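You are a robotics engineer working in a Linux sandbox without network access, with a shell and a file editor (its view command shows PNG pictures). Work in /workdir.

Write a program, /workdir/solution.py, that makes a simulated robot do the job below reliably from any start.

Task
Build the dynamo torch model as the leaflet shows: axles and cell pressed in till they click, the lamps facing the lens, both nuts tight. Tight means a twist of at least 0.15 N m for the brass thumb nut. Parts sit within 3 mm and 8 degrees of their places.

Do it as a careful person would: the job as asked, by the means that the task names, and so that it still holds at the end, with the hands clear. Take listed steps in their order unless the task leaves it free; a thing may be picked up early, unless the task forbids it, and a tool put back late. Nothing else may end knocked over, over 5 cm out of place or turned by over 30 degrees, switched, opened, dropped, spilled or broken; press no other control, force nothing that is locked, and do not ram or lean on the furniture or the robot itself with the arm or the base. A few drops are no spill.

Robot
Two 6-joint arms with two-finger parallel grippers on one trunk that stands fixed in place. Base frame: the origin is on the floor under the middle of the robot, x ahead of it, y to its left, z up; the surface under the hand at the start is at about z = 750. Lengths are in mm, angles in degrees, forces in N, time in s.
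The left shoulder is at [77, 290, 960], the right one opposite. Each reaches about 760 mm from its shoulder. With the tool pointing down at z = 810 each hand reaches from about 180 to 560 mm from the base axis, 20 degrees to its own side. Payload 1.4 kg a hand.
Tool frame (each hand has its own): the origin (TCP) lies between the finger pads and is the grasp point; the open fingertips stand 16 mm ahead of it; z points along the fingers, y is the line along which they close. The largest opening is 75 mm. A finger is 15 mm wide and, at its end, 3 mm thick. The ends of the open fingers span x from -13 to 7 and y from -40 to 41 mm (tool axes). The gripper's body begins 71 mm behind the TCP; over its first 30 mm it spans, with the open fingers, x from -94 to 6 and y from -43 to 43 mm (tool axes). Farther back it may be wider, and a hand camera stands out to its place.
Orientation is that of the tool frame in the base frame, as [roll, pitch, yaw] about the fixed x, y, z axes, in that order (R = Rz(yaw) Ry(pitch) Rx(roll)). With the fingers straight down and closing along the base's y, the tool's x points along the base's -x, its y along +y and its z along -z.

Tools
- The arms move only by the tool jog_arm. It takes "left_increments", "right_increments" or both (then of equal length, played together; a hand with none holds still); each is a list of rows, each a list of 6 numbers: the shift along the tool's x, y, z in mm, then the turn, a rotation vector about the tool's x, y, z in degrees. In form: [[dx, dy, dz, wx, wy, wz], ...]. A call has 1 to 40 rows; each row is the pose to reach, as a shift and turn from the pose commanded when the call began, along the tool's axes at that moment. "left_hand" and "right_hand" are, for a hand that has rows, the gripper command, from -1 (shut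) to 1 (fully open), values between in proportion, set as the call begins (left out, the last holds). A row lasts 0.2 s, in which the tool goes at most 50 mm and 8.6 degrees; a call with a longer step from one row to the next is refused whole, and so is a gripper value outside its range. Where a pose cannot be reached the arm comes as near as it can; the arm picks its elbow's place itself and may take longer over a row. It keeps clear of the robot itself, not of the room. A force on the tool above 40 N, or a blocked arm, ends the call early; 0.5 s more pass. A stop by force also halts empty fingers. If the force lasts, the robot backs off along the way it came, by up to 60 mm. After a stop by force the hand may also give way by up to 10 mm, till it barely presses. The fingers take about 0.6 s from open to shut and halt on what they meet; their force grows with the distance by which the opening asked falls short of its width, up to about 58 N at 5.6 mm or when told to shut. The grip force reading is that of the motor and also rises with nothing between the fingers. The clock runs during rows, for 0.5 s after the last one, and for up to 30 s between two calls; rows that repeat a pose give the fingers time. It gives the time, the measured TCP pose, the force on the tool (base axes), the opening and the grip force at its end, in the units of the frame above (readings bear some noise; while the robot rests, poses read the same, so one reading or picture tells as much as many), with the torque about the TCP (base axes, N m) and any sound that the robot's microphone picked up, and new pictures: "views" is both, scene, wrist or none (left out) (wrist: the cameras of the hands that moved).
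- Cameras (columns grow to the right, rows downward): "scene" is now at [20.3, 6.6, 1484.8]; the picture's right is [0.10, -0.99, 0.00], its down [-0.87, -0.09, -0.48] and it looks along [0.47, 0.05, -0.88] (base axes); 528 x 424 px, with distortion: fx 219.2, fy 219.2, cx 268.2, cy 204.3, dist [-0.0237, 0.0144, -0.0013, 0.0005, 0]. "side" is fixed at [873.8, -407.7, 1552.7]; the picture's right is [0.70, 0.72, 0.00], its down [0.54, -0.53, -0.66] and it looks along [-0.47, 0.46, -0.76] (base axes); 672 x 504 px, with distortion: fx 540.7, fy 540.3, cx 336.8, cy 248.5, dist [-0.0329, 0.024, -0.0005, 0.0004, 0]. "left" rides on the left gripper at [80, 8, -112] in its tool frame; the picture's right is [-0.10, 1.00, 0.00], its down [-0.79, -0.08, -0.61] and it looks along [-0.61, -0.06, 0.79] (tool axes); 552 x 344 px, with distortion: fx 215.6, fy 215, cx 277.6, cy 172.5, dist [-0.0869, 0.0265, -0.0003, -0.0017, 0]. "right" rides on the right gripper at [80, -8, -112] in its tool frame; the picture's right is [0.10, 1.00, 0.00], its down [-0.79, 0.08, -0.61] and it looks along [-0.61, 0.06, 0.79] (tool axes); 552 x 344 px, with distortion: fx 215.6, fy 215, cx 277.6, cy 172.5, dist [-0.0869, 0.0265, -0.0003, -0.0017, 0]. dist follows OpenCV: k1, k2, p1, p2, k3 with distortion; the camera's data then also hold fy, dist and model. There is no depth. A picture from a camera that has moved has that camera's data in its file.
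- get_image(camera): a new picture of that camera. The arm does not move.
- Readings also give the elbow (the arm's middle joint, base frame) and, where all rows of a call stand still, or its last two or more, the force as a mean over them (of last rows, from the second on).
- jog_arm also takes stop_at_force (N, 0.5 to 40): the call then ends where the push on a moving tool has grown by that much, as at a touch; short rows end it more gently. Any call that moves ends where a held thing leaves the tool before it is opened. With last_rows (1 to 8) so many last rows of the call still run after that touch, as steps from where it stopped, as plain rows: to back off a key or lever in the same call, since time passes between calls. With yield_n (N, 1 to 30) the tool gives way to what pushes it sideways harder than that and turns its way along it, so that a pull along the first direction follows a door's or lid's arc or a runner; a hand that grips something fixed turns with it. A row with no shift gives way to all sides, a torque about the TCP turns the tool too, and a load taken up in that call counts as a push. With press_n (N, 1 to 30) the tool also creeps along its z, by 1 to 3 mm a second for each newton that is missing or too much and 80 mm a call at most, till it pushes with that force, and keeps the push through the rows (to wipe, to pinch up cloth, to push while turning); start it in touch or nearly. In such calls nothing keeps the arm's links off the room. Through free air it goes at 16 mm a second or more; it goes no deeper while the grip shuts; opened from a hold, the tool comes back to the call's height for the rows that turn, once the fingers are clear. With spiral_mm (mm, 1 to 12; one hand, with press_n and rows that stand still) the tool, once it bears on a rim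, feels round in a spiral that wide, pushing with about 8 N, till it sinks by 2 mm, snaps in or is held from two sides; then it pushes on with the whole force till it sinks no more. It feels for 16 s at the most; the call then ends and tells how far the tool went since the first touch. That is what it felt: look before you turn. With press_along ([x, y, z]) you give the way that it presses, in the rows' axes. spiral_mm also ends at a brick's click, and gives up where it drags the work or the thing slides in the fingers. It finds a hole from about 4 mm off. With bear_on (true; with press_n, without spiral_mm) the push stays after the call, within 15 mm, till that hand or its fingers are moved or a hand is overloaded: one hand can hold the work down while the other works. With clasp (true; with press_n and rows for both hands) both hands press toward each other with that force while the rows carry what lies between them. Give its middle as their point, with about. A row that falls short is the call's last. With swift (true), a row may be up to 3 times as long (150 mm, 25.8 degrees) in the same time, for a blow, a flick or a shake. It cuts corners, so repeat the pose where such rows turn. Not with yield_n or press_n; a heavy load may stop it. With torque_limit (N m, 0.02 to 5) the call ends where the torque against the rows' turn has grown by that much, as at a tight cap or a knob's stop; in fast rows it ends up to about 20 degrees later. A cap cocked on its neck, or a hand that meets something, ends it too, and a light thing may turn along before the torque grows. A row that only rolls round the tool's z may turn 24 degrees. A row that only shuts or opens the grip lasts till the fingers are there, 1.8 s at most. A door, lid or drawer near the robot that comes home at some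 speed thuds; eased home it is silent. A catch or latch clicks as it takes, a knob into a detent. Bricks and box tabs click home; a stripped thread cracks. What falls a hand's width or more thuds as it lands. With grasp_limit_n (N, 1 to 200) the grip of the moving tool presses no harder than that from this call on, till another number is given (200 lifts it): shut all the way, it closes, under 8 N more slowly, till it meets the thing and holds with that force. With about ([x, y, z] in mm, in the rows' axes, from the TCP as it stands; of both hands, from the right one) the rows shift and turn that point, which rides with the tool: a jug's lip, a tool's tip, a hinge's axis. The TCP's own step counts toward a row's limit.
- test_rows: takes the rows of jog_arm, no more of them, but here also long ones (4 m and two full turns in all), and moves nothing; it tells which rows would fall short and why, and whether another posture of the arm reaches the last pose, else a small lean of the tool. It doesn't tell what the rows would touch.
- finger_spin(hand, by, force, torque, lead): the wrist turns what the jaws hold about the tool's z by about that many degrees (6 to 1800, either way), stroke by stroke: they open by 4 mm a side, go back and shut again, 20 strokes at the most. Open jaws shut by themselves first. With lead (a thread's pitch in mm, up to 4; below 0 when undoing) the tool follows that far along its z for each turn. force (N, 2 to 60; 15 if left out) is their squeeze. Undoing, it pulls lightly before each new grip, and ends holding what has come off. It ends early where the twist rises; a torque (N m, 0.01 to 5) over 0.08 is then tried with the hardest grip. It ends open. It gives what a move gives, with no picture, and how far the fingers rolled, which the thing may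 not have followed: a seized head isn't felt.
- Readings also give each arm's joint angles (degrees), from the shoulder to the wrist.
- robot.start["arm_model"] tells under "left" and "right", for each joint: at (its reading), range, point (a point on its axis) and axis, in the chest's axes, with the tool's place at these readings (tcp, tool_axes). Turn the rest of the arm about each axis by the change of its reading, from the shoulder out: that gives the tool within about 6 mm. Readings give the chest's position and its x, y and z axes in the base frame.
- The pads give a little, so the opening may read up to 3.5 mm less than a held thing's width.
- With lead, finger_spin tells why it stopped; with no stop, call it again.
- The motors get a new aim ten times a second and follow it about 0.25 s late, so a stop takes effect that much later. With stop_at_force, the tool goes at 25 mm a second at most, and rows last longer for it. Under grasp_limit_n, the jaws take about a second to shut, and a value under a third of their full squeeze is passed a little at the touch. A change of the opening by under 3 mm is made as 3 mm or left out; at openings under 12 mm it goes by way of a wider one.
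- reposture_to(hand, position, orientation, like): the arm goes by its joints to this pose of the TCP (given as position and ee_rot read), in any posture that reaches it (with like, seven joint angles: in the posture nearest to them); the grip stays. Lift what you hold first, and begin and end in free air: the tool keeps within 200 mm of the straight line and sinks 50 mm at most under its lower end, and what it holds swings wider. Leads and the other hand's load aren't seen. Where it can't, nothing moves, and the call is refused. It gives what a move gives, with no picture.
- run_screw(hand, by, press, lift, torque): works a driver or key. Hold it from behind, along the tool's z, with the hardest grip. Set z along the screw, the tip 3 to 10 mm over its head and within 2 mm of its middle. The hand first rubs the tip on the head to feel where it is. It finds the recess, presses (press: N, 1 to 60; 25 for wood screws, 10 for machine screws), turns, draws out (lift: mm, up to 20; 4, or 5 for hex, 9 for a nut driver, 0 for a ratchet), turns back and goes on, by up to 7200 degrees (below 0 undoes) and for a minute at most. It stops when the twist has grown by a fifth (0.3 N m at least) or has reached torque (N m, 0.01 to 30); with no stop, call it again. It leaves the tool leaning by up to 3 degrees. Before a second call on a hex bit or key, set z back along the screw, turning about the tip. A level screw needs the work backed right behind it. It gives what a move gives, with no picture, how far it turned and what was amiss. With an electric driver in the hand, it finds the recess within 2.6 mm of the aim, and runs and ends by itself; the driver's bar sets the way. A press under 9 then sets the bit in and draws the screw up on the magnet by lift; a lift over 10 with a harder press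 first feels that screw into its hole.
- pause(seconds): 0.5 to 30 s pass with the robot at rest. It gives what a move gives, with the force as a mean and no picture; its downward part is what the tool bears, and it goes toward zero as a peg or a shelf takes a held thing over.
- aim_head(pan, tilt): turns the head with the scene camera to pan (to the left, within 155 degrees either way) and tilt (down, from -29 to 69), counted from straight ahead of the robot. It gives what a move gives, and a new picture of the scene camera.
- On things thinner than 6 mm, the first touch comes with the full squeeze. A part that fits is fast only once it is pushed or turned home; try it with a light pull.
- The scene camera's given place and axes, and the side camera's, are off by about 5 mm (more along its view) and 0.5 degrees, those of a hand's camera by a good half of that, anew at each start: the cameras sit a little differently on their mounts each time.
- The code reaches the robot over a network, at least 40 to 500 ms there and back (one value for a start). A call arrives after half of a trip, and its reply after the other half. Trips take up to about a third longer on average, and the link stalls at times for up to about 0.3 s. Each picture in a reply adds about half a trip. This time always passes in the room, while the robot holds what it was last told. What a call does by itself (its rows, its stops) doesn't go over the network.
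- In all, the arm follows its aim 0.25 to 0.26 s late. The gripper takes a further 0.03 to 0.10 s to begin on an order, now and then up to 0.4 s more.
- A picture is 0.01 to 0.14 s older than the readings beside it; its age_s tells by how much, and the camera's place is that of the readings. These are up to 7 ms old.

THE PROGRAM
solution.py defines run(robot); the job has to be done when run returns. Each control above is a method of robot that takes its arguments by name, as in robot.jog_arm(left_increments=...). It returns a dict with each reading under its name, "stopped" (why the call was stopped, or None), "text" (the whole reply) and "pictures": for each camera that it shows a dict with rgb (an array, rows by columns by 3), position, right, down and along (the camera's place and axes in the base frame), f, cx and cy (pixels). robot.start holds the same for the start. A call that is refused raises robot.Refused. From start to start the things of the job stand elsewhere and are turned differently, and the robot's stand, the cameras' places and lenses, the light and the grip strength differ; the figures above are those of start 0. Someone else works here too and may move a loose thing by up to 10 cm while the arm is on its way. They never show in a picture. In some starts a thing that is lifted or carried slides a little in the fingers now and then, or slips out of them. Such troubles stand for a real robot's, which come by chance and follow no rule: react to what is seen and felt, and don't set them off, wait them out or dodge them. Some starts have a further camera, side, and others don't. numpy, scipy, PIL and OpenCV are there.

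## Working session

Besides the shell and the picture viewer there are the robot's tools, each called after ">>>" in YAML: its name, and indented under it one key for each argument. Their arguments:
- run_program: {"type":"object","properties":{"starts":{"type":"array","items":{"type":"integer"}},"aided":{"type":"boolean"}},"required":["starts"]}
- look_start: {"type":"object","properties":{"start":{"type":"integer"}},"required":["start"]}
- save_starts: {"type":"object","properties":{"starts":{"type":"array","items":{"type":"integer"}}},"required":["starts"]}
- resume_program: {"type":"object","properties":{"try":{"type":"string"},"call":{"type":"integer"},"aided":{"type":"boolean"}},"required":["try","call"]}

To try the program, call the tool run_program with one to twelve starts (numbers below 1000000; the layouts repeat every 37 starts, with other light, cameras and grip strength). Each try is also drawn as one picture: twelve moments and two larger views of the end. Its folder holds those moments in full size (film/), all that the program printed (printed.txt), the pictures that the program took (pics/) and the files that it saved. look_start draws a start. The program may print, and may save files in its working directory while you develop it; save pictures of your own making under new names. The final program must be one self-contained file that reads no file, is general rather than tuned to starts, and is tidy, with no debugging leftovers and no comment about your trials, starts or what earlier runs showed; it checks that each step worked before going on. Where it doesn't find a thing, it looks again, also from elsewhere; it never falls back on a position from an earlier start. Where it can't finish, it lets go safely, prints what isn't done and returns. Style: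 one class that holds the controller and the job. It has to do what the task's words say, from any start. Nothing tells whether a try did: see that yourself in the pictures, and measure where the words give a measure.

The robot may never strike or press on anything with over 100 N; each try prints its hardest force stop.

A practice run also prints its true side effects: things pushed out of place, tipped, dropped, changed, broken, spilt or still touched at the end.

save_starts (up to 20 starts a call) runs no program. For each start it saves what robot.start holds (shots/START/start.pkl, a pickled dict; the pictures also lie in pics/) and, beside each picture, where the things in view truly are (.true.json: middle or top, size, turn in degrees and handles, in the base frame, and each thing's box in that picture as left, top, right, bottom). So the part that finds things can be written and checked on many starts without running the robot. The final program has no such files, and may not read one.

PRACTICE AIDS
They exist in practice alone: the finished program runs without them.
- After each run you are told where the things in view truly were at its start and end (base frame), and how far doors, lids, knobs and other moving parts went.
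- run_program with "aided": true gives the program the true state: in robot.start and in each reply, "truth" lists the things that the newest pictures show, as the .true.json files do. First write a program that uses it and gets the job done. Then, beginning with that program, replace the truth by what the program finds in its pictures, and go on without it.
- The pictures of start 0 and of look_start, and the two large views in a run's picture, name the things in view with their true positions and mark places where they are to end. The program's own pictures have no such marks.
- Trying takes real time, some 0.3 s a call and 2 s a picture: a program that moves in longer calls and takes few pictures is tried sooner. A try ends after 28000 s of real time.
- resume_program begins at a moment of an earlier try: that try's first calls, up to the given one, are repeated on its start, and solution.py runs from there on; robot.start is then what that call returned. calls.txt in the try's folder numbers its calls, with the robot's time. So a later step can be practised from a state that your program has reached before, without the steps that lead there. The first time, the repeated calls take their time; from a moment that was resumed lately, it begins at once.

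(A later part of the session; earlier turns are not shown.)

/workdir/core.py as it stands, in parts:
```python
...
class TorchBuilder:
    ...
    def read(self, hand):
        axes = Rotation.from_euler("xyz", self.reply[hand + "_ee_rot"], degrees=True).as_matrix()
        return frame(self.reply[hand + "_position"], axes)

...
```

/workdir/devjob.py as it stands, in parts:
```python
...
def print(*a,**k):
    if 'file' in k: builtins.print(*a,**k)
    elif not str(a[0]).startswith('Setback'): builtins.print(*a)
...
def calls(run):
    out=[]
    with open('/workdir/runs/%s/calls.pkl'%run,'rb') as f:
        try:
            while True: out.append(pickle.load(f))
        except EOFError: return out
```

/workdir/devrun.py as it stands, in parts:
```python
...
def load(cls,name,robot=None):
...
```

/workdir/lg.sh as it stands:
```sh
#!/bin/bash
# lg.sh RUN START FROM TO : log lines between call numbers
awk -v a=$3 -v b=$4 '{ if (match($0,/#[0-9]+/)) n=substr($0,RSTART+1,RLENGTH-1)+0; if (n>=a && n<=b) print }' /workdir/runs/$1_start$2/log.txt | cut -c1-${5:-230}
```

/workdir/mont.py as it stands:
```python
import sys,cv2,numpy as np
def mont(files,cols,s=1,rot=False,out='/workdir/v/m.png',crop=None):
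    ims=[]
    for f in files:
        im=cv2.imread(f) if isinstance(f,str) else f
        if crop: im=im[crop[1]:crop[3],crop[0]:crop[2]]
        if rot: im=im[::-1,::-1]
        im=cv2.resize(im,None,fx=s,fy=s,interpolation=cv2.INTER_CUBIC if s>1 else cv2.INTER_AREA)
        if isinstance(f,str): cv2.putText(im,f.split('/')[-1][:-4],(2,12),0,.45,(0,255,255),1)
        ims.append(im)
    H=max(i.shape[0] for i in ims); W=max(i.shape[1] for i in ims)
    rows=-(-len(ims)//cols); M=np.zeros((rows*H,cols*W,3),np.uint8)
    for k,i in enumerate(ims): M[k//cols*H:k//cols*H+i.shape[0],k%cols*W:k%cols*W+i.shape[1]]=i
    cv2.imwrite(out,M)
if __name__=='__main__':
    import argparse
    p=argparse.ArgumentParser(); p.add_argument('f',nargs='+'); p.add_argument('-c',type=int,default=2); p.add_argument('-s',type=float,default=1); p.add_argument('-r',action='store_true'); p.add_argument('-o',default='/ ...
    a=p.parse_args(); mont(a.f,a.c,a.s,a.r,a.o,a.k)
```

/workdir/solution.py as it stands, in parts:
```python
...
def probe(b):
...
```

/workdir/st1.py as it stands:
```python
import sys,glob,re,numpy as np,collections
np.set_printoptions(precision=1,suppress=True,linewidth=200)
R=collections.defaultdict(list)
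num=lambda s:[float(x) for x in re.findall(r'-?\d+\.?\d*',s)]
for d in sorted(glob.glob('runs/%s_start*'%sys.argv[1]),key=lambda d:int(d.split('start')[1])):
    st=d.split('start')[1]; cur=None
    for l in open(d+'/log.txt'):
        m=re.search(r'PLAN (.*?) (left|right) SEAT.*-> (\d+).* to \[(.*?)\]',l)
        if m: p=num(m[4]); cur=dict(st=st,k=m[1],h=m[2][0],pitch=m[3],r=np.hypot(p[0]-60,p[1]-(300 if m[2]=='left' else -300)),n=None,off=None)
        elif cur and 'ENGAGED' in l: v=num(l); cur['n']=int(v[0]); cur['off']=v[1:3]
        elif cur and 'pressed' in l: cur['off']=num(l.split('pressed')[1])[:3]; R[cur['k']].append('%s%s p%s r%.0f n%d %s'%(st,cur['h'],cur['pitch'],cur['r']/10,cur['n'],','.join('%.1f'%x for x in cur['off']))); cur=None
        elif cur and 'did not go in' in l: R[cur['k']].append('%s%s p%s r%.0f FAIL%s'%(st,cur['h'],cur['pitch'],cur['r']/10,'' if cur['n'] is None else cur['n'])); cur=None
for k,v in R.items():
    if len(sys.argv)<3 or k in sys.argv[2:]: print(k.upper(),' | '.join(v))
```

```bash
cd /workdir; python - <<'E'
import pickle,numpy as np,collections,re
o=pickle.load(open('runs/046_start23/probe.pkl','rb'))
print(len(o)); c=collections.Counter(re.sub(r'[-\d.]+','N',t)[:160] for h,p,t in o); 
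for k,v in c.most_common(): print(v,repr(k))
E
cat src/f_space.py
```

```text
260
231 'every row is in reach'
15 'left hand would fall short: row N (row N: joint N at its end (N is at the shoulder); short by N mm and N degrees; another posture of the arm reaches the last po'
4 'right hand would fall short: row N (row N: joint N at its end (N is at the shoulder); short by N mm and N degrees; another posture of the arm reaches the last p'
3 "left hand would fall short: row N (row N: the arm would meet the robot's body; short by N mm and N degrees; no clear posture reaches the last pose from here; it"
3 "right hand would fall short: row N (row N: the arm would meet the robot's body; short by N mm and N degrees; no clear posture reaches the last pose from here; i"
1 "left hand would fall short: row N (row N: the arm would meet the robot's body; short by N mm and N degrees; another posture of the arm reaches the last pose)"
1 'right hand would fall short: row N (row N: joint N, N at its end (N is at the shoulder); short by N mm and N degrees; another posture of the arm reaches the las'
1 "right hand would fall short: row N (row N: the arm would meet the robot's body; short by N mm and N degrees; no clear posture reaches the last pose from here)"
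1 "right hand would fall short: row N (row N: the arm would meet the robot's body; short by N mm and N degrees; another posture of the arm reaches the last pose)"


# ---------------------------------------------------------------- the hand and the room that it needs

FINGERTIP = 16.0
FINGER_FACE = np.array([(7, 16), (-6, 16), (-25, -3), (-54, -33), (-95, -49), (-95, -70), (7, -70)], float)
MAP_CORNER, MAP_SIZE = np.array([0.0, -800.0]), (900, 1600)
TIGHT, ROOMY = (1.5, 3, 8, 38), (4, 8, 16, 48)


def finger_points(face, opening, swept=0.0):
    """Points on the sides of both fingers over (x, z) points of their face, and of their pads once they have shut."""
    thick = np.clip(0.168 * (7 - face[:, 0]) + 0.36 * (FINGERTIP - face[:, 1]) - 2.5, 3, 28)
    return np.array([np.c_[face[:, 0], side * (opening / 2 + 0 * thick + out), face[:, 1]]
                     for side in (-1, 1) for out in (0, thick, -swept / 2)[:2 + bool(swept)]])


def face_samples(spacing, z0, z1):
    """Points that cover a band of a finger's face."""
    points = []
    for z in np.linspace(z0, z1, int(np.ceil((z1 - z0) / spacing)) + 1):
        far = np.interp(z, FINGER_FACE[5:0:-1, 1], FINGER_FACE[5:0:-1, 0])
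        points += [(x, z) for x in np.linspace(far, 7, int(np.ceil((7 - far) / spacing)) + 1)]
    return np.array(points)


def box_points(*spans, spacing):
    """Points that cover the surface of a box."""
    axes = [np.linspace(low, high, int(np.ceil((high - low) / spacing)) + 1) for low, high in spans]
    points = np.stack(np.meshgrid(*axes), -1).reshape(-1, 3)
    return points[(points[:, :, None] == np.array(spans)).any((1, 2))]


TIP_SAMPLES, FINGER_SAMPLES = face_samples(6.5, -4, FINGERTIP), face_samples(11, -49, -10)
BODY_POINTS = np.vstack([box_points((-94, 6), (-43, 43), (-101, -71), spacing=30),
                         box_points((68, 92), (-20, 20), (-124, -100), spacing=24),
                         np.linspace((60, 0, -120), (0, 0, -140), 5)])


def hand_points(opening, load=(), swept=0.0):
    """Points of the hand in the tool's frame, grouped by the margin that they need: tips, fingers and load, body."""
    return [finger_points(TIP_SAMPLES, opening, swept).reshape(-1, 3),
            np.vstack([finger_points(FINGER_SAMPLES, opening, swept).reshape(-1, 3), np.reshape(load, (-1, 3))]),
            np.vstack([BODY_POINTS, finger_points(FINGER_FACE[-2:], opening).reshape(-1, 3)])]


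def hand_mask(view, tool, opening):
    """The pixels of a wrist picture that the hand covers."""
    mask = np.zeros(view.rgb.shape[:2], np.uint8)
    fingers = finger_points(np.delete(FINGER_FACE, 4, 0) * (1, 1), opening).reshape(2, -1, 3)
    palm = box_points((-94, 10), (-50, 50), (-80, -62), spacing=15)
    for points in (*fingers, palm):
        cv2.fillConvexPoly(mask, cv2.convexHull(np.round(project(view, carry(tool, points))).astype(np.int32)), 1)
    return cv2.dilate(mask, np.ones((5, 5), np.uint8)) > 0


def corners_of(solid, pose):
    return carry(pose, np.vstack([np.c_[solid.start, np.full(len(solid.start), z)]
                                  for z in (solid.low[2], solid.high[2])]))


def height_map(solids):
    """The height of what stands on each square millimetre, in tenths of a millimetre."""
    heights = np.full(MAP_SIZE[::-1], 10 * TABLE_TOP, np.int16)
    for corners, solid, pose in sorted(((corners_of(*s), *s) for s in solids), key=lambda item: item[0][:, 2].max()):
        flat_points = np.round((corners[:, :2] - MAP_CORNER) * 8).astype(np.int32)
        if abs(pose[2, 2]) > 0.99:
            loops = np.split(flat_points[:len(solid.start)], solid.breaks)
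        else:
            loops = [cv2.convexHull(flat_points)]
        cv2.fillPoly(heights, loops, int(10 * corners[:, 2].max()), shift=3)
    return {0: heights}


def height_at(maps, points, margin=0):
    """The greatest height within a margin of each point."""
    if margin not in maps:
        size = 2 * int(margin) + 1
        brush = cv2.getStructuringElement(cv2.MORPH_ELLIPSE if margin < 20 else cv2.MORPH_RECT, (size, size))
        maps[margin] = cv2.dilate(maps[0], brush)
    u = np.clip((points[..., 0] - (MAP_CORNER[0] - 0.5)).astype(np.int32), 0, MAP_SIZE[0] - 1)
    v = np.clip((points[..., 1] - (MAP_CORNER[1] - 0.5)).astype(np.int32), 0, MAP_SIZE[1] - 1)
    return maps[margin][v, u] * np.float32(0.1)


def clearance(maps, chain, poses, groups, margins):
    """How far the hand and wrist stay above everything at each pose, less their margins."""
    least = np.full(len(poses), np.inf)
    joints = forward(chain, backward(chain, poses))[1]
    wrist = np.stack([joints[:, 3], joints[:, 5], joints[:, 5] + 1.5 * (joints[:, 4] - joints[:, 5]),
                      poses[:, :3] @ (-44, 0, -120, 1)], 1)
    for group, margin, lift in zip(groups, margins, TIGHT):
        alive = np.flatnonzero(least > -10)
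        for batch in np.array_split(alive, 1 + len(alive) // 1500):
            local = np.c_[group, np.ones(len(group))].astype(np.float32)
            points = local @ poses[batch, :3].transpose(0, 2, 1).astype(np.float32)
            heights = height_at(maps, points, margin)
            beneath = (heights > STAND.high[2] - 8) & (points[..., 2] < STAND.low[2] - 15)
            heights[beneath] = height_at(maps, points[beneath] + OVERHANG * X, margin)
            least[batch] = np.minimum(least[batch], (points[..., 2] - heights).min(1) - lift)
    return np.minimum(least, (wrist[..., 2] - height_at(maps, wrist, margins[3])).min(1) - TIGHT[3])
```

```bash
cd /workdir; sed -n 78,108p runs/046_start0/log.txt | cut -c1-170; echo; grep -n "STEP 6" runs/046_start4/log.txt; awk '/STEP 6/{f=1} f' runs/046_start4/log.txt | head -30 | cut -c1-170; python st1.py 046 | tail -40 | cut -c1-200
```

```text
02:37 #239 t374 cpu15 STEP 6 flywheel try 0
#239 PLAN flywheel left SEAT merit 3.3 w54 pitch 23 -> 23 tcp [-5.  0. -8.] from [629. 305. 771.] to [484. 113. 809.] cpu 0.1
   #242 sight m1.33 [0.6 0.3 0.  0.  0.  0. ] [([631.0, 303.0, 766.0], 0)]
   #245 closed 51.5 57.9
   #250 lean 0.71 [ 0.28 -1.1 ] tilt 1.2 []
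   #252 grip 0.91 n133 [-0.4 -0.3 -0.2  0.  -0.1  0. ] slid 0.92 
    peck aim [-0.1 -0.1  0. ] at [-0.3 -0.8 -3.3 -0.2] (-0.7, -0.2, 259)
    ENGAGED 0
    slid [-1.  -3.  17.4 -0.7 -0.4  0.6] [-1.2, 1.8, 7.9] load 6.5
    slid [-1.  -5.1 17.8 -0.7 -0.5  0.6] [-0.4, 1.7, 6.6] load 6.4
    slid [-1.4 -5.1 18.3 -0.8 -0.9  0.7] [-1.1, 1.0, 6.5] load 5.2
    slid [-3.1 -4.2 19.  -0.7 -1.   0.7] [-0.4, 1.4, 5.5] load 5.1
    slid [-4.  -5.3 19.5 -0.6 -1.   0.6] [1.0, 3.0, 3.8] load 5.9
    slid [-5.9 -7.5 24.5 -0.1 -0.7  0.4] [1.6, -0.6, 3.4] load 6.7
    peck aim [ 0.1  0.2 -0. ] at [ 1.8  0.5 -0.3 -0. ] (1.4, 2.2, 305)
   #310 lean 0.73 [-1.38 -3.89] tilt 4.4 []
   #312 grip 0.93 n135 [ 0.1 -0.1 -0.1  0.  -0.1 -0. ] slid 0.93 
    peck aim [-0.1  0.2  0. ] at [-0.2  0.1 -0.8 -0.2] (3.5, 3.5, 321)
    peck aim [ 0.3  0.1 -0. ] at [ 0.9 -0.3  0.4 -0.1] (2.7, 2.9, 331)
   #336 lean 0.74 [-1.08 -2.91] tilt 3.2 []
   #338 grip 0.91 n131 [-0.2 -0.   0.1 -0.   0.1 -0. ] slid 0.91 
    peck aim [-0.4  0.5  0. ] at [-1.2  0.7 -5.  -0.3] (-0.8, -0.6, 345)
    ENGAGED 0
    slid [-2.4 -3.6 18.7 -0.6 -0.9  0.4] [-0.9, 2.0, 8.1] load 6.8
    slid [-2.  -3.8 19.7 -0.3 -0.9  0.5] [-0.7, 2.0, 3.8] load 5.3
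    slid [-4.1 -5.7 20.2 -0.7 -0.9  0.5] [1.1, 0.3, 6.0] load 6.7
    slid [-4.8 -5.1 20.9 -0.4 -1.1  0.2] [0.6, 0.9, 3.9] load 5.8
    slid [-7.2 -6.  25.9 -0.3 -1.   0.2] [1.0, 1.1, 1.9] load 6.0
    slid [-17.2 -16.1  35.5  -0.4  -1.    0.3] [1.3, 0.3, 2.6] load 6.6
    peck aim [ 0.1  0.6 -0. ] at [1.7 1.9 4.8 0.1] (4.9, 4.6, 391)
   #396 lean 0.73 [-2.64  0.7 ] tilt 2.8 []

86:02:39 #279 t446 cpu19 STEP 6 flywheel try 0
130:03:08 #505 t866 cpu25 STEP 6 flywheel try 1
02:39 #279 t446 cpu19 STEP 6 flywheel try 0
#279 PLAN flywheel left SEAT merit 4.4 w54 pitch 15 -> 15 tcp [-3.  0. -9.] from [613. 236. 772.] to [493.  61. 809.] cpu 0.1
   #282 sight m1.05 [-0.1  0.2  0.  -0.   0.   0. ] [([606.0, 237.0, 766.0], 0)]
   #290 closed 52.5 49.8
   #295 lean 0.77 [0.93 0.15] tilt 1.0 [1]
   #297 grip 0.84 n124 [ 0.2 -0.1 -0.  -0.   0.3 -0. ] slid 0.91 
    peck aim [-0.1 -0.1  0. ] at [ 0.5  1.  -1.9  0.1] (2.4, 3.1, 306)
    peck aim [-0.1 -0.2 -0. ] at [ 0.  -0.7 -3.4 -0. ] (-0.5, 0.4, 314)
    ENGAGED 1
    slid [-1.8 -2.8 10.4 -0.7 -0.5  0.5] [0.4, 1.9, 6.6] load 7.1
    slid [-2.2 -3.  11.4 -0.7 -0.6  0.8] [-0.9, 1.8, 4.2] load 5.3
    slid [-3.8 -4.6 11.6 -0.7 -0.6  0.6] [0.3, 2.0, 4.7] load 6.6
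    slid [-4.1 -4.8 11.7 -0.8 -0.8  0.5] [0.7, 2.4, 4.9] load 6.5
    slid [-5.3 -5.1 11.4 -0.8 -0.1  0. ] [1.0, 3.7, 5.5] load 7.2
    slid [-4.8 -4.2 12.5 -0.8 -0.8  0. ] [2.0, 1.2, 3.6] load 6.1
   #354 case 0.76 [-0.7 -1.9  1.1  0.1 -0.2 -0.1]
   #356 case 0.76 [ 0.3  1.5 -1.7 -0.   0.2  0. ]
   #356 lean 0.76 [-3.03 -2.07] tilt 3.9 [5]
   #358 grip 0.86 n127 [0.4 0.1 0.2 0.  0.3 0. ] slid 0.89 
    peck aim [-0.4  0.1  0. ] at [-0.8 -0.4 -4.8  0. ] (0.2, 1.1, 365)
    ENGAGED 0
    slid [-3.3 -3.  12.9 -0.1 -0.1  0. ] [0.6, 1.4, 4.2] load 5.0
    slid [-3.3 -4.4 11.5 -0.5 -0.5  0.3] [-0.9, 2.4, 6.0] load 7.2
    slid [-4.1 -4.9 11.8 -0.5 -0.4  0.3] [-0.2, 2.7, 6.2] load 6.4
    slid [-3.8 -4.4 12.3 -0.7 -0.7  0.3] [0.4, 2.7, 3.7] load 5.4
    slid [-4.8 -3.9 13.4 -0.  -0.3 -0. ] [1.2, 3.8, 1.8] load 6.1
    slid [-4.9 -4.6 13.2 -0.3 -0.9 -0.1] [1.3, 1.6, 4.3] load 6.3
    peck aim [ 0.4 -0.1  0. ] at [ 0.6 -0.1  1.3  0.1] (1.8, 2.9, 414)
   #419 lean 0.76 [-2.57 -1.99] tilt 3.4 [5]
   #421 grip 0.91 n131 [ 0.2 -0.  -0.1  0.   0.1  0. ] slid 0.91 
AXLE 0r p37 r62 n0 -5.0,-1.3,-5.6 | 0r p30 r59 n0 -3.4,1.2,-7.2 | 0r p22 r53 n0 -1.6,0.7,-3.3 | 4r p30 r59 n0 -4.3,-0.8,-3.5 | 4r p23 r56 n0 -1.7,-0.4,-6.0 | 4r p15 r50 n0 -3.1,0.8,-3.4 | 5l p0 r43 n0
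COIL 0l p0 r46 n0 -0.0,-0.2,-0.7 | 4l p0 r49 n0 -0.2,-1.1,-0.7 | 5l p7 r46 n1 -0.4,0.1,0.2 | 7l p0 r40 n0 0.9,0.0,-0.2 | 10l p0 r35 n0 1.0,-1.0,0.3 | 13l p0 r39 n0 1.2,-0.0,0.6 | 17l p0 r42 n0 -0.9,0.
BLACK PINION 0l p0 r43 n1 -0.6,-1.5,0.1 | 4l p37 r46 n0 -0.6,1.2,-1.1 | 5l p0 r43 n0 -0.5,1.5,-1.2 | 7l p0 r36 n1 -0.5,-0.4,-0.4 | 10l p0 r32 n0 -0.2,0.8,-0.9 | 13l p0 r36 n0 0.7,-0.1,-0.3 | 17l p0 r3
LEVER 0l p0 r43 n0 -0.8,0.2,-0.6 | 4l p0 r46 n0 -0.4,1.1,1.0 | 5l p0 r42 n0 -0.6,0.0,-0.8 | 7l p7 r38 n0 -1.6,1.0,0.2 | 10l p0 r32 n0 -0.2,0.4,0.3 | 13l p0 r35 n0 0.8,1.2,1.3 | 17l p0 r39 n0 -0.2,-0.0
FLYWHEEL 0l p23 r46 FAIL1 | 4l p15 r49 FAIL0 | 5l p0 r46 n0 -1.8,-1.7,-2.0 | 7l p0 r40 n0 -0.9,1.2,-0.1 | 10l p0 r36 n0 1.0,0.5,-0.6 | 17l p0 r42 n0 0.6,-0.6,0.2 | 23l p0 r46 n0 0.0,-0.1,0.9
YELLOW GEAR 5l p0 r43 n0 -0.5,-0.5,1.9 | 7l p0 r36 n0 -1.4,-1.8,0.1 | 10l p0 r32 n1 0.2,1.2,-0.2 | 13l p0 r36 n0 0.6,-0.7,0.7 | 17l p0 r39 n0 0.8,0.8,-0.1 | 23l p15 r43 n0 -0.8,-0.2,-0.8
WHITE PINION 5l p0 r46 n0 0.8,-0.4,-0.8 | 7l p0 r40 n0 -0.8,0.2,-1.2 | 10l p0 r36 n0 1.1,-1.7,-0.4 | 17l p0 r42 FAIL | 17l p0 r42 n0 0.9,0.4,-0.3 | 23l p0 r46 n0 -1.7,-1.6,-1.1
SWITCH 5l p0 r44 n0 -0.1,0.9,-1.4 | 7l p0 r41 n0 0.4,1.0,-1.3 | 10l p0 r35 n0 0.3,-0.6,-2.3 | 13l p7 r38 n0 -0.4,-3.3,-1.9 | 17l p0 r41 n1 0.3,0.5,0.7 | 23r p30 r55 n3 1.6,-3.1,0.1
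CELL 5l p8 r48 n0 -0.7,0.9,-3.0 | 7r p0 r46 n0 0.4,-1.2,-2.5 | 8r p22 r57 n0 -2.5,-0.4,-2.3 | 10r p15 r53 n0 1.2,-2.4,-4.2 | 13l p15 r42 n0 -2.1,-0.7,-2.1 | 17l p0 r45 n0 -1.9,-0.9,-0.8 | 22l p7 r52 n
LAMP BOARD 8l p8 r49 n1 -1.0,-1.3,0.1 | 22r p7 r49 n0 -0.4,0.9,-1.8 | 29l p0 r39 n0 -0.7,-0.1,-1.1 | 36r p7 r46 n0 -0.2,1.0,-0.1
REFLECTOR 8r p8 r50 n2 -0.6,-1.6,0.6 | 22r p0 r47 n0 -0.1,-0.1,0.1 | 29r p0 r46 n0 -0.5,-0.2,-1.6 | 36r p0 r44 n0 -0.8,1.9,-0.3
LENS 8r p7 r48 n0 -1.0,-0.1,0.2 | 22r p15 r46 FAIL | 22r p8 r46 n0 -1.3,-0.4,-0.7 | 29r p7 r44 FAIL | 29r p8 r44 n0 0.5,-1.6,-2.2 | 36r p7 r43 n2 -0.4,-3.8,-0.2
SLEEVE 8l p15 r41 n0 1.0,2.1,-2.6 | 8r p22 r53 n0 -2.0,1.6,-0.9 | 22l p0 r43 n1 -0.5,1.5,-0.3 | 22r p15 r50 n0 -2.1,-0.2,-3.4 | 29l p7 r32 n1 0.5,-2.5,-0.7 | 29l p0 r38 n0 0.1,2.6,-1.4 | 36l p22 r35 n
COVER 8l p23 r44 n0 -0.9,-1.9,-0.9 | 22l p23 r46 FAIL | 22l p23 r46 n0 -1.4,-0.2,1.9 | 29l p0 r34 n1 0.1,2.1,-0.3 | 36l p7 r36 n0 0.2,1.2,0.3
NUT 8l p30 r41 n1 1.2,0.1,0.5 | 8l p7 r48 n0 0.6,0.7,-1.1 | 22l p1 r43 n0 0.7,-0.8,-0.1 | 22r p30 r50 n0 -1.6,0.3,1.8 | 29l p0 r32 n1 1.1,-0.5,0.7 | 29l p53 r38 n0 -0.2,-0.4,0.4 | 36l p22 r35 n3 0.5,1
```

```bash
cd /workdir; awk '/STEP 8/{f=1} /STEP 9/{f=0} f' runs/046_start17/log.txt | cut -c1-150; echo =====; awk '/STEP 13/{f=1} /STEP 14/{f=0} f' runs/046_start22/log.txt | cut -c1-150; echo ====;  awk '/STEP 13/{f=1} /STEP 14/{f=0} f' runs/046_start29/log.txt | cut -c1-150
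```

```text
02:46 #415 t660 cpu25 STEP 8 white pinion try 0
#415 PLAN white pinion left SEAT merit 5.5 w22 pitch 0 -> 0 tcp [-0.  0. -6.] from [421. 396. 775.] to [438. 115. 823.] cpu 0.2
   #418 sight m1.01 [ 0.3 -1.   0.   0.  -0.  -0. ] [([420.0, 394.0, 767.0], 0)]
   #423 closed 21.6 57.0
   #428 lean 0.62 [-2.67  5.31] tilt 6.2 []
   #430 grip 0.42 n34 [-0.6  0.1 -0.   0.   0.  -0. ] slid 0.42 
    peck aim [-0.1  0.   0. ] at [ 0.4  0.8 -0.1 -0.1] (2.2, 3.2, 438)
    peck aim [-0.1 -0.3 -0. ] at [-0.7 -0.3  0.2 -0. ] (4.1, 3.0, 448)
   #453 lean 0.37 [-5.44 -1.92] tilt 6.1 []
   #455 grip 0.53 n40 [ 0.1 -0.  -0.  -0.  -0.   0. ] slid 0.57 
    peck aim [ 0.4 -0.7 -0. ] at [ 0.5 -1.8 -0.1 -0.2] (2.9, 2.9, 461)
    peck aim [ 0.2 -0.3 -0. ] at [ 0.4 -0.2 -0.   0. ] (4.3, 3.4, 471)
   #476 lean 0.41 [-5.62 -2.26] tilt 6.3 []
   #478 grip 0.49 n37 [ 0.  0. -0. -0. -0.  0.] slid 0.49 
    peck aim [-0.6  0.6  0. ] at [ 0.8 -0.9 -0.2 -0.1] (1.8, 3.0, 484)
    peck aim [-0.6  0.7  0. ] at [-0.7  0.  -0.1 -0.2] (4.1, 3.5, 494)
   #499 lean 0.39 [-5.82 -2.19] tilt 6.4 []
   #501 grip 0.46 n36 [-0. -0.  0. -0.  0.  0.] slid 0.45 
    peck aim [-0.3  1.2  0. ] at [-1.1  0.7  0.1 -0.1] (1.5, 2.9, 506)
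    peck aim [ 0.2  1.4 -0. ] at [ 1.   2.   0.  -0.1] (4.1, 2.7, 516)
#517 SETBACK the white pinion did not go in
02:53 #519 t812 cpu30 STEP 8 white pinion try 1
#519 PLAN white pinion left RELAY1 (direct 2.3) merit 5.7 w22 pitch 0 -> 0 tcp [-0.  0. -6.] from [421. 395. 775.] to [312. 307. 774.] cpu 1.0
   #521 grip 0.32 n26 [-0.1 -0.1  0.   0.  -0.   0. ] slid 0.32 
   #537 inspected white pinion m0.88 [312. 307. 768.] t180 flat
#537 PLAN white pinion left SEAT merit 6.4 w22 pitch 0 -> 0 tcp [ 0.  0. 20.] from [312. 307. 761.] to [437. 115. 809.] cpu 0.2
   #540 sight m1.01 [ 0.5 -0.1  0.   0.   0.   0. ] [([311.0, 304.0, 767.0], 0)]
   #543 closed 21.2 56.5
   #548 lean 0.72 [0.29 0.29] tilt 0.5 []
   #550 grip 0.43 n33 [-1.3 -0.  -0.   0.  -0.  -0. ] slid 0.45 
    peck aim [-0.  -0.1  0. ] at [-0.6  0.1 -0.4  0.2] (1.9, 2.3, 557)
    peck aim [ 0.3 -0.4 -0. ] at [ 0.6 -0.6  0.1 -0.1] (4.4, 3.4, 566)
   #569 case 0.74 [ 0.8  1.8  1.1  0.1 -0.   0.1]
   #571 lean 0.71 [0.77 1.17] tilt 1.6 []
   #573 grip 0.46 n36 [ 0.1  0.   0.   0.  -0.  -0. ] slid 0.48 
    peck aim [-0.1  0.5  0. ] at [-0.3  0.  -3.   0. ] (0.2, 0.6, 579)
    ENGAGED 0
    slid [ 0.9  0.4 -0.3  0.1 -0.1 -0. ] [0.0, -0.2, 5.6] load 3.7
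   #586 pressed [ 0.9  0.4 -0.3  0.1 -0.1 -0. ] (0.2, 0.6, 579)
    straight [ 0.8  0.5  0.2  0.1 -0.1 -0. ]
   #591 verify m0.77 [-0.1  0.  -0.6 -0.1 -0.2  0. ] [([437.0, 114.0, 816.0], 0)]
=====
02:38 #355 t578 cpu43 STEP 13 lens try 0
#355 PLAN lens right SEAT merit 5.6 w50 pitch 14 -> 15 tcp [ 4.  0. 38.] from [ 441. -291.  760.] to [470. -83. 786.] cpu 0.5
   #358 sight m1.03 [-1.2  2.8 -0.  -0.  -0.  -0. ] [([437.0, -295.0, 780.0], 0)]
   #364 closed 49.0 55.7
   #367 grip 0.23 n16 [-2.9  0.  -0.1  0.1 -0.2 -0.3] slid 0.79 [-1.3  0.1 -1.5 -0.   7.9  0.1]
    peck aim [-0.1  0.  -0.3] at [ 0.5 -0.8 -1.  -0.5] (5.5, 4.5, 376)
    peck aim [-0.1  0.3 -0.1] at [ 0.8 -0.8  0.3 -0.2] (6.0, 4.9, 384)
    peck aim [-0.1  0.3 -0.1] at [-3.7 -5.3 -1.  -0. ] (4.1, 4.9, 392)
    peck aim [-0.1  0.3 -0.1] at [-1.3 -2.  -2.  -0. ] (5.2, 4.6, 401)
   #404 grip 0.81 n56 [-0.4  0.   0.1  0.  -1.2 -0.2] slid 0.85 
    peck aim [-0.1  0.3 -0.1] at [ 0.2  0.2  0.8 -0.4] (6.0, 4.8, 413)
    peck aim [-0.7  0.2 -0.1] at [ 0.5 -0.4  0.8 -0.4] (6.4, 4.6, 421)
    peck aim [-0.8  0.4 -0. ] at [-1.1 -0.2 -0.2  0. ] (4.4, 4.3, 430)
    peck aim [-0.5  0.9  0.3] at [-0.3 -0.5  0.2  0.3] (5.4, 5.3, 438)
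#439 SETBACK the lens did not go in
02:41 #441 t680 cpu46 STEP 13 lens try 1
#441 PLAN lens right RELAY1 (direct 2.5) merit 6.2 w50 pitch 16 -> 15 tcp [ 4.  0. 38.] from [ 440. -288.  760.] to [ 326. -172.  760.] cpu 3.0
   #443 grip 0.42 n29 [-0.3  0.  -0.  -0.   0.   0.1] slid 0.42 
   #460 inspected lens m0.86 [ 331. -169.  781.] t0 flat
#460 PLAN lens right SEAT merit 6.4 w5 pitch 7 -> 8 tcp [ -0. -21.  45.] from [ 331. -169.  761.] to [470. -83. 786.] cpu 0.4
   #463 sight m0.66 [ 1.   1.3  0.  -0.   0.   0. ] [([329.0, -173.0, 780.0], 0)]
   #469 closed 4.1 56.2
   #472 grip 0.09 n2 [ 0.  -0.4  0.   0.1 -0.   0.2] slid 0.25 [ 1.  -0.7  1.6  0.2  1.6  0.5]
    peck aim [-0.1  0.  -0.3] at [-1.  -0.8 -9.6 -0.2] (-0.6, 0.2, 480)
    ENGAGED 0
    slid [-1.3 -0.4 -0.7 -0.   0.2  0.1] [-0.7, -0.8, 3.3] load 3.1
   #483 pressed [-1.3 -0.4 -0.7 -0.   0.2  0.1] (-0.6, 0.2, 480)
   #487 verify m1.19 [-0.   0.1 -1.4 -0.3 -0.1 -0.5] [([466.0, -88.0, 806.0], 0)]
====
02:33 #197 t330 cpu12 STEP 13 lens try 0
#197 PLAN lens right SEAT merit 5.5 w50 pitch 8 -> 7 tcp [-3.  0. -8.] from [ 342. -194.  800.] to [373.  14. 826.] cpu 0.6
   #200 sight m0.76 [ 5.3  1.1 -0.  -0.   0.  -0. ] [([337.0, -195.0, 780.0], 0)]
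   #203 closed 49.1 57.8
   #206 grip 0.75 n92 [-1.2 -0.4 -0.2  0.2  1.   1.6] slid 0.82 
    peck aim [-0.1  0.  -0.3] at [-0.8 -0.3 -1.7 -0.4] (1.6, 3.6, 214)
    peck aim [ 0.1  0.  -0.2] at [-1.2 -0.6  0.  -0.4] (5.2, 4.7, 222)
    peck aim [ 0.1  0.3 -0. ] at [-0.2 -0.1  1.1 -0. ] (5.3, 4.6, 231)
    peck aim [ 0.7 -0.8 -0.2] at [-0.7 -1.1 -0.6 -0.4] (3.1, 4.8, 239)
   #242 grip 0.58 n70 [ 0.1 -0.2 -0.   0.  -0.   0. ] slid 0.74 [ 2.   0.3 -2.6 -0.   4.2  0.1]
    peck aim [ 0.1  0.8 -0.2] at [0.6 1.  0.1 0. ] (5.6, 5.1, 251)
    peck aim [ 0.7 -0.8 -0.2] at [-0.4 -1.5 -0.5 -0.2] (5.2, 5.0, 258)
    peck aim [ 0.7 -0.8 -0.2] at [ 0.7 -0.4  0.8 -0.4] (5.4, 4.6, 266)
    peck aim [-0.4  1.1 -0.5] at [-0.8  0.9  0.4 -0.6] (7.0, 5.0, 274)
#275 SETBACK the lens did not go in
02:36 #277 t436 cpu15 STEP 13 lens try 1
#277 PLAN lens right RELAY1 (direct 2.4) merit 5.9 w50 pitch 8 -> 7 tcp [-3.  0. -8.] from [ 348. -193.  800.] to [ 437. -193.  800.] cpu 3.2
   #279 grip 0.49 n43 [-0.   0.4 -0.  -0.1  0.  -0.3] slid 0.64 [-0.6  0.   0.1 -0.1 -8.4 -0.4]
   #297 inspected lens m0.74 [ 436. -193.  780.] t180 flat
#297 PLAN lens right SEAT merit 6.1 w5 pitch 8 -> 8 tcp [ -0. -19.  42.] from [ 436. -193.  760.] to [373.  14. 786.] cpu 0.4
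   #300 sight m1.24 [ 0.3  1.2  0.   0.  -0.   0.2] [([431.0, -194.0, 780.0], 0)]
   #304 closed 4.0 58.4
   #307 grip 0.29 n25 [-0.  -0.6  0.  -0.2  0.  -1.2] slid 0.34 
    peck aim [-0.1  0.  -0.3] at [ 0.5 -1.2 -8.8 -0.1] (0.2, 0.6, 316)
    ENGAGED 0
    slid [ 0.5 -1.6 -2.2 -0.   0.1 -0.1] [-0.5, -1.5, 6.2] load 4.8
   #320 pressed [ 0.5 -1.6 -2.2 -0.   0.1 -0.1] (0.2, 0.6, 316)
   #324 verify m1.47 [ 0.  -0.   0.7  0.2  0.4 -1.3] [([368.0, 12.0, 806.0], 0)]
```

```bash
cd /workdir; awk '/STEP 16/{f=1} f' runs/046_start22/log.txt | cut -c1-190 | grep -v "jog_arm t.*torque_limit" | head -90
```

```text
02:47 #612 t922 cpu61 STEP 16 cover try 0
#612 PLAN cover left SEAT merit 3.1 w54 pitch 23 -> 23 tcp [-18.   1.  -8.] from [595.  50. 779.] to [469.  85. 840.] cpu 2.3
   #616 sight m0.85 [ 0.6 -1.1  0.  -0.  -0.   0. ] [([592.0, 45.0, 776.0], 0)]
   #620 closed 53.6 55.4
   #623 grip 0.81 n116 [ 1.8 -0.3 -0.2  0.1  0.1 -0.2] slid 0.82 
    peck aim [-0.1  0.  -0.1] at [ 0.9  0.1 -1.1  0. ] (5.5, 4.8, 633)
    peck aim [-0.3 -0.1 -0. ] at [ 0.5 -0.  -0.2  0.2] (6.4, 4.6, 644)
    peck aim [-0.6 -0.1 -0.1] at [ 0.5  0.3 -0.3 -0. ] (5.8, 5.6, 652)
    peck aim [-0.6 -0.1 -0.1] at [-0.5  0.3 -0.  -0.1] (5.1, 4.8, 662)
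   #665 grip 0.64 n92 [-0.1 -0.2  0.   0.1  0.1 -0.7] slid 0.67 
    peck aim [-0.3 -0.8 -0.1] at [ 0.5 -1.5 -0.2 -0.2] (5.3, 4.6, 675)
    peck aim [-0.8 -0.4 -0. ] at [-0.3 -0.1  2.2 -0.3] (8.5, 6.2, 683)
    peck aim [-0.9 -0.7  0.1] at [ 0.1 -0.4  1.4  0.1] (7.2, 4.9, 693)
    peck aim [-1.4 -0.4 -0. ] at [-1.2 -0.4  0.8 -0.1] (5.4, 4.5, 702)
#703 SETBACK the cover did not go in
02:51 #705 t1039 cpu65 STEP 16 cover try 1
#705 PLAN cover left SEAT merit 4.3 w54 pitch 23 -> 23 tcp [-18.   1.  -8.] from [596.  49. 779.] to [470.  83. 839.] cpu 7.7
   #707 grip 0.42 n61 [ 0.6 -0.3 -0.   0.1 -0.  -0.3] slid 0.67 [ 0.4  0.5 -2.3  0.   3.1 -0.2]
    peck aim [-0.1  0.  -0.1] at [-1.1  0.7 -5.6 -0.5] (1.1, 1.5, 720)
    ENGAGED 0
    slid [-1.4 -0.2  1.9  1.4 -0.2 -0.6] [0.8, -1.9, 7.2] load 3.3
   #723 pressed [-1.4 -0.2  1.9  1.4 -0.2 -0.6] (1.1, 1.5, 720)
   #727 verify m1.23 [-0.   0.  -0.3  0.4 -0.   0. ] [([466.0, 79.0, 836.0], 0)]
02:53 #727 t1070 cpu73 STEP 17 nut try 0
#728 SETBACK the left arm fell short
02:53 #728 t1075 cpu74 STEP 17 nut try 1
   #734 inspected nut m0.86 [ 349. -331.  769.] t6 
#734 PLAN nut right RELAY1 (direct -0.8) merit 6.3 w24 pitch 4 -> 8 tcp [-1.  0. 23.] from [ 349. -331.  762.] to [315.  48. 760.] cpu 1.0
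   #737 sight m0.60 [ 1.6 -0.1 -0.   0.   0.  -0. ] []
   #741 closed 23.2 56.1
   #744 grip 0.55 n42 [ 0.7  0.3  0.  -0.  -1.3  0. ] slid 0.56 
#758 SETBACK the left arm fell short
02:54 #761 t1128 cpu76 STEP 17 nut try 2
   #767 inspected nut m0.53 [316.  49. 768.] t0 flat
#767 PLAN nut left SEAT merit 6.5 w24 pitch 7 -> 8 tcp [ 1.  0. 19.] from [316.  49. 760.] to [470. 179. 844.] cpu 0.2
   #770 sight m0.03 [ 0.1 -4.4  0.   0.  -0.  -0. ] []
   #774 closed 0.0 39.8
#776 SETBACK the nut was not caught
02:54 #779 t1156 cpu77 STEP 17 nut try 3
   #785 inspected nut m0.04 [304.  38. 769.] t53 
#798 STOCK missing []
#798 PLAN nut left SEAT merit 7.4 w24 pitch 0 -> 1 tcp [ 0.  0. 19.] from [340. 126. 761.] to [470. 179. 844.] cpu 0.2
   #801 sight m0.58 [-0.3 -0.5  0.  -0.   0.   0. ] []
   #805 closed 23.8 56.2
   #808 grip 0.47 n41 [ 0.3 -0.5  0.  -0.   0.  -0. ] slid 0.53 
    peck aim [-0.1 -0.1  0. ] at [-0.   0.2 -3.2 -0.2] (-1.4, 0.2, 815)
    ENGAGED 0
    slid [ 0.7 -0.8 -0.1 -0.2 -0.2 -0.2] [1.1, -2.1, 7.4] load 3.6
   #819 pressed [ 0.7 -0.8 -0.1 -0.2 -0.2 -0.2] (-1.4, 0.2, 815)
   #823 verify m0.71 [ 0.4 -0.1  0.2  0.2  0.1  0. ] []
   #890 twists [0.13 0.26 0.14 0.12 0.1  0.1  0.2  0.2  0.25 0.29 0.26 0.31 0.37 0.36]
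   #894 verify m1.15 [ 0.3 -0.1  0.2  0.   0.   0. ] []
03:03 #894 t1412 cpu84 STEP 18 nut try 0
#894 PLAN nut right SEAT merit 3.5 w24 pitch 21 -> 22 tcp [ 5.  0. 21.] from [ 296. -351.  754.] to [469. -13. 844.] cpu 0.1
   #898 sight m0.52 [ 1.4  1.3 -0.   0.  -0.   0. ] []
   #906 closed 14.8 56.1
#908 SETBACK the nut was not caught
03:03 #911 t1436 cpu84 STEP 18 nut try 1
   #917 inspected nut m0.55 [ 294. -344.  759.] t42 flat
#917 PLAN nut right SEAT merit 4.5 w24 pitch 12 -> 30 tcp [ 7.  0. 22.] from [ 299. -343.  754.] to [469. -13. 844.] cpu 0.1
   #920 sight m0.58 [ 3.2 -0.9 -0.   0.   0.   0. ] []
   #923 closed 23.2 56.0
   #926 grip 0.39 n39 [-1.5 -0.1 -0.   0.  -0.   0. ] slid 0.54 [-2.1  0.4  1.9 -0.  -3.  -0. ]
    peck aim [-0.1 -0.1  0. ] at [-1.3  0.1 -3.4  0.1] (1.8, 1.5, 932)
    ENGAGED 0
    slid [-1.6  0.3  1.8  0.1 -0.1 -0.1] [-0.5, 1.1, 6.4] load 5.7
   #935 pressed [-1.6  0.3  1.8  0.1 -0.1 -0.1] (1.8, 1.5, 932)
   #939 verify m0.09 [-0.2  0.1 -0.6  0.  -0.1  0. ] []
   #945 verify m0.15 [-0.1  0.6  1.6  0.1 -0.1  0. ] []
found nut [0.45, 0.36, 0.27, 0.21, 0.08, 0.02] m0.45 [ 592. -161.  772.] t90 flat
   #951 inspected nut m0.25 [ 591. -162.  772.] t90 flat
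   #957 inspected nut m0.22 [ 423. -158.  768.] t180 flat
   #964 inspected nut m0.24 [290. 125. 770.] t92 
#973 SETBACK the nut was not caught
03:06 #976 t1550 cpu94 STEP 18 nut try 2
   #977 verify m0.01 [-0.1 -0.   1.   0.  -0.   0. ] []
   #983 case 0.58 [-1.3  0.6 -0.9 -0.1  0.1  0.3]
   #983 case 0.59 [ 0.3 -0.7  0.2 -0.   0.1  0.1]
   #983 verify m0.01 [ 0.3 -0.1 -0.9  0.1  0.1  0. ] []
found nut [0.11, 0.09, 0.08, 0.08, 0.06, 0.01] m0.11 [407.  11. 795.] t74 
#990 SETBACK the nut was not caught
03:07 #993 t1584 cpu101 STEP 18 nut try 3
   #994 verify m0.01 [-0.  -0.  -2.3 -0.  -0.  -0. ] []
   #1000 case 0.59 [ 1.9 -1.5 -0.1 -0.1 -0.1 -0.2]
   #1000 verify m0.01 [-0.1  0.4 -0.1 -0.4 -0.1 -0. ] []
found nut [0.27, 0.1, 0.09, 0.08, 0.02, 0.02] m0.27 [302. 112. 771.] t55 
   #1007 inspected nut m0.29 [293. 125. 770.] t93 
#1016 SETBACK the nut was not caught
03:08 #1019 t1638 cpu107 STEP 18 nut try 4
   #1020 verify m0.01 [ 0.  -0.  -2.3 -0.   0.  -0. ] []
```

```bash
cd /workdir; python mont.py runs/046_start17/dbg/0428_lean*.jpg runs/046_start17/dbg/0453_lean*.jpg runs/046_start17/dbg/0548_lean*.jpg runs/046_start17/dbg/0571_lean*.jpg -c 4 -s 1.2
```

```text
(no output)
```

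View /workdir/v/m.png

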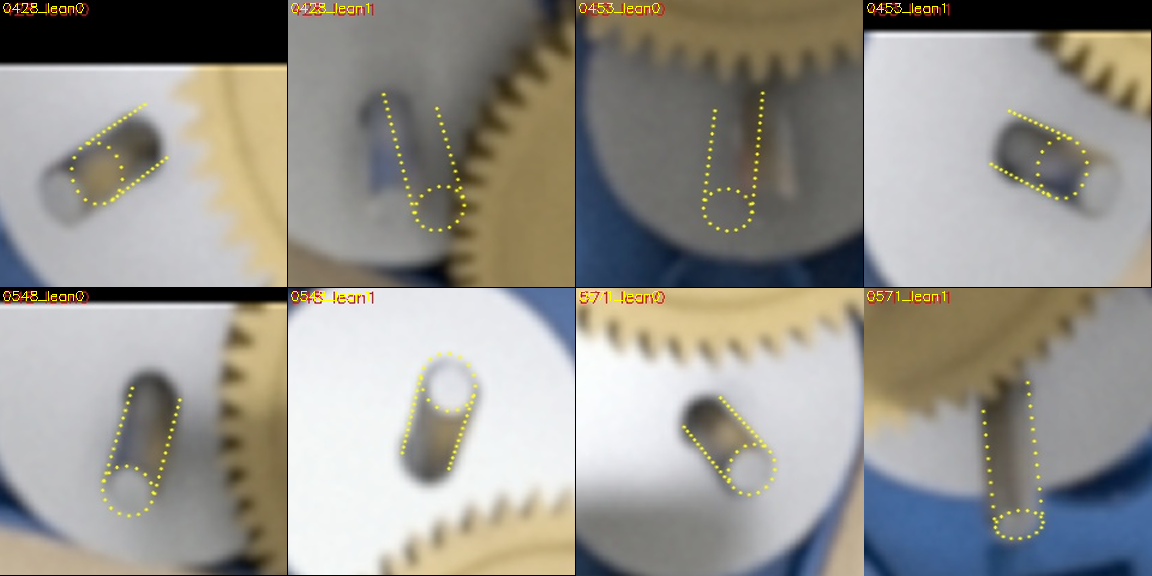

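```bash
cd /workdir; for a in "13 255 275" "7 28 36" "29 688 700" "36 112 120" "8 150 160" "22 725 730" "22 754 762"; do set -- $a; echo "== $a"; ./lg.sh 046 $1 $2 $3 260 | grep -v "peck\|slid\|grip" | head -12; done; python - <<'E'
exec(open('/workdir/devjob.py').read())
for r,n in (('046_start8',154),('046_start22',728),('046_start22',758)):
    for c in calls(r):
        if n-1<=c[0]<=n and c[1]=='jog_arm':
            h='left' if 'left_increments' in c[2] else 'right'
            print(r,c[0],h,len(c[2][h+'_increments']),c[3][h+'_position'],c[3][h+'_joint angles'],' / '.join(l for l in c[3]['text'].split('\n') if not l.startswith(('left_','right_','chest','head','t:')))[:400])
E
```

```text
== 13 255 275
   #258 verify m1.11 [0.3 0.6 1.4 0.5 0.4 0. ] [([370.0, 180.0, 791.0], 0)]
02:38 #258 t403 cpu17 STEP 6 flywheel try 0
   #264 inspected flywheel m0.86 [574. 303. 763.] t21 
#264 PLAN flywheel left RELAY1 (direct -0.9) merit 2.3 w54 pitch 18 -> 38 tcp [-9.  0. 20.] from [572. 303. 757.] to [511. 330. 760.] cpu 2.9
#265 SETBACK no free way for the left arm
02:38 #268 t423 cpu21 STEP 6 flywheel try 1
   #274 inspected flywheel m0.95 [574. 303. 763.] t20 
#274 PLAN flywheel left RELAY1 (direct -0.4) merit 3.2 w54 pitch 22 -> 38 tcp [-8.  0. 19.] from [572. 303. 757.] to [402. 372. 760.] cpu 1.4
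#275 SETBACK no free way for the left arm
== 7 28 36
   #32 verify m1.17 [-0.7  0.4 -0.6 -0.7 -1.4 -0. ] [([372.0, 115.0, 805.0], 1)]
02:28 #32 t52 cpu3 STEP 1 axle try 0
#32 PLAN axle right SEAT merit 6.5 w8 pitch 0 -> 0 tcp [-0.  0. 16.] from [ 488. -169.  814.] to [386.  65. 833.] cpu 1.0
#33 SETBACK no free way for the right arm
02:28 #36 t59 cpu4 STEP 1 axle try 1
== 29 688 700
   #693 closed 23.8 57.7
#694 SETBACK no free way for the left arm
02:59 #696 t1214 cpu52 STEP 18 nut try 2
#696 PLAN nut left RELAY1 (direct -inf) merit 3.5 w24 pitch 21 -> 21 tcp [13.  0.  5.] from [ 187. -185.  762.] to [469. 134. 772.] cpu 2.1
== 36 112 120
   #112 pressed [-0.2  1.  -0.1  0.4 -0.1 -0. ] (-0.1, -0.4, 106)
   #116 verify m0.74 [ 0.2  0.4  0.8  0.7  0.1 -0.5] [([372.0, 42.0, 806.0], 0)]
02:31 #116 t193 cpu9 STEP 12 reflector try 0
#116 PLAN reflector right RELAY1 (direct 2.5) merit 6.4 w50 pitch 0 -> 0 tcp [-5.  0. 35.] from [ 241. -254.  751.] to [ 309. -153.  760.] cpu 1.3
#117 SETBACK no free way for the right arm
02:31 #120 t200 cpu10 STEP 12 reflector try 1
== 8 150 160
   #152 closed 0.0 40.4
#154 SETBACK the right arm fell short
02:31 #157 t206 cpu8 STEP 13 lens try 1
== 22 725 730
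   #727 verify m1.23 [-0.   0.  -0.3  0.4 -0.   0. ] [([466.0, 79.0, 836.0], 0)]
02:53 #727 t1070 cpu73 STEP 17 nut try 0
#728 SETBACK the left arm fell short
02:53 #728 t1075 cpu74 STEP 17 nut try 1
== 22 754 762
#758 SETBACK the left arm fell short
02:54 #761 t1128 cpu76 STEP 17 nut try 2
046_start8 153 right 1 [461.6, -241.6, 812.0] [10.7, 31.4, 0.0, 103.4, 35.6, 81.2, -78.1] right joints allow a turn about the tool's z of: [210.0, -30.0]
046_start8 154 right 4 [463.6, -240.1, 818.2] [10.7, 30.9, 0.0, 102.7, 36.5, 80.7, -78.7] right joints allow a turn about the tool's z of: [200.0, -30.0]
046_start22 728 left 17 [292.8, 491.1, 1024.5] [-37.6, 13.1, 0.0, 79.3, 83.4, 93.0, -0.8] left joints allow a turn about the tool's z of: [120.0, -120.0]
046_start22 757 right 24 [284.3, -508.2, 1002.3] [-43.1, 15.1, 0.0, 81.9, 80.4, 88.9, -2.1] right joints allow a turn about the tool's z of: [120.0, -120.0]
046_start22 758 left 18 [328.6, 116.9, 813.2] [14.7, 22.7, 0.0, 128.1, 17.4, 61.0, 47.8] left joints allow a turn about the tool's z of: [180.0, -70.0]
```

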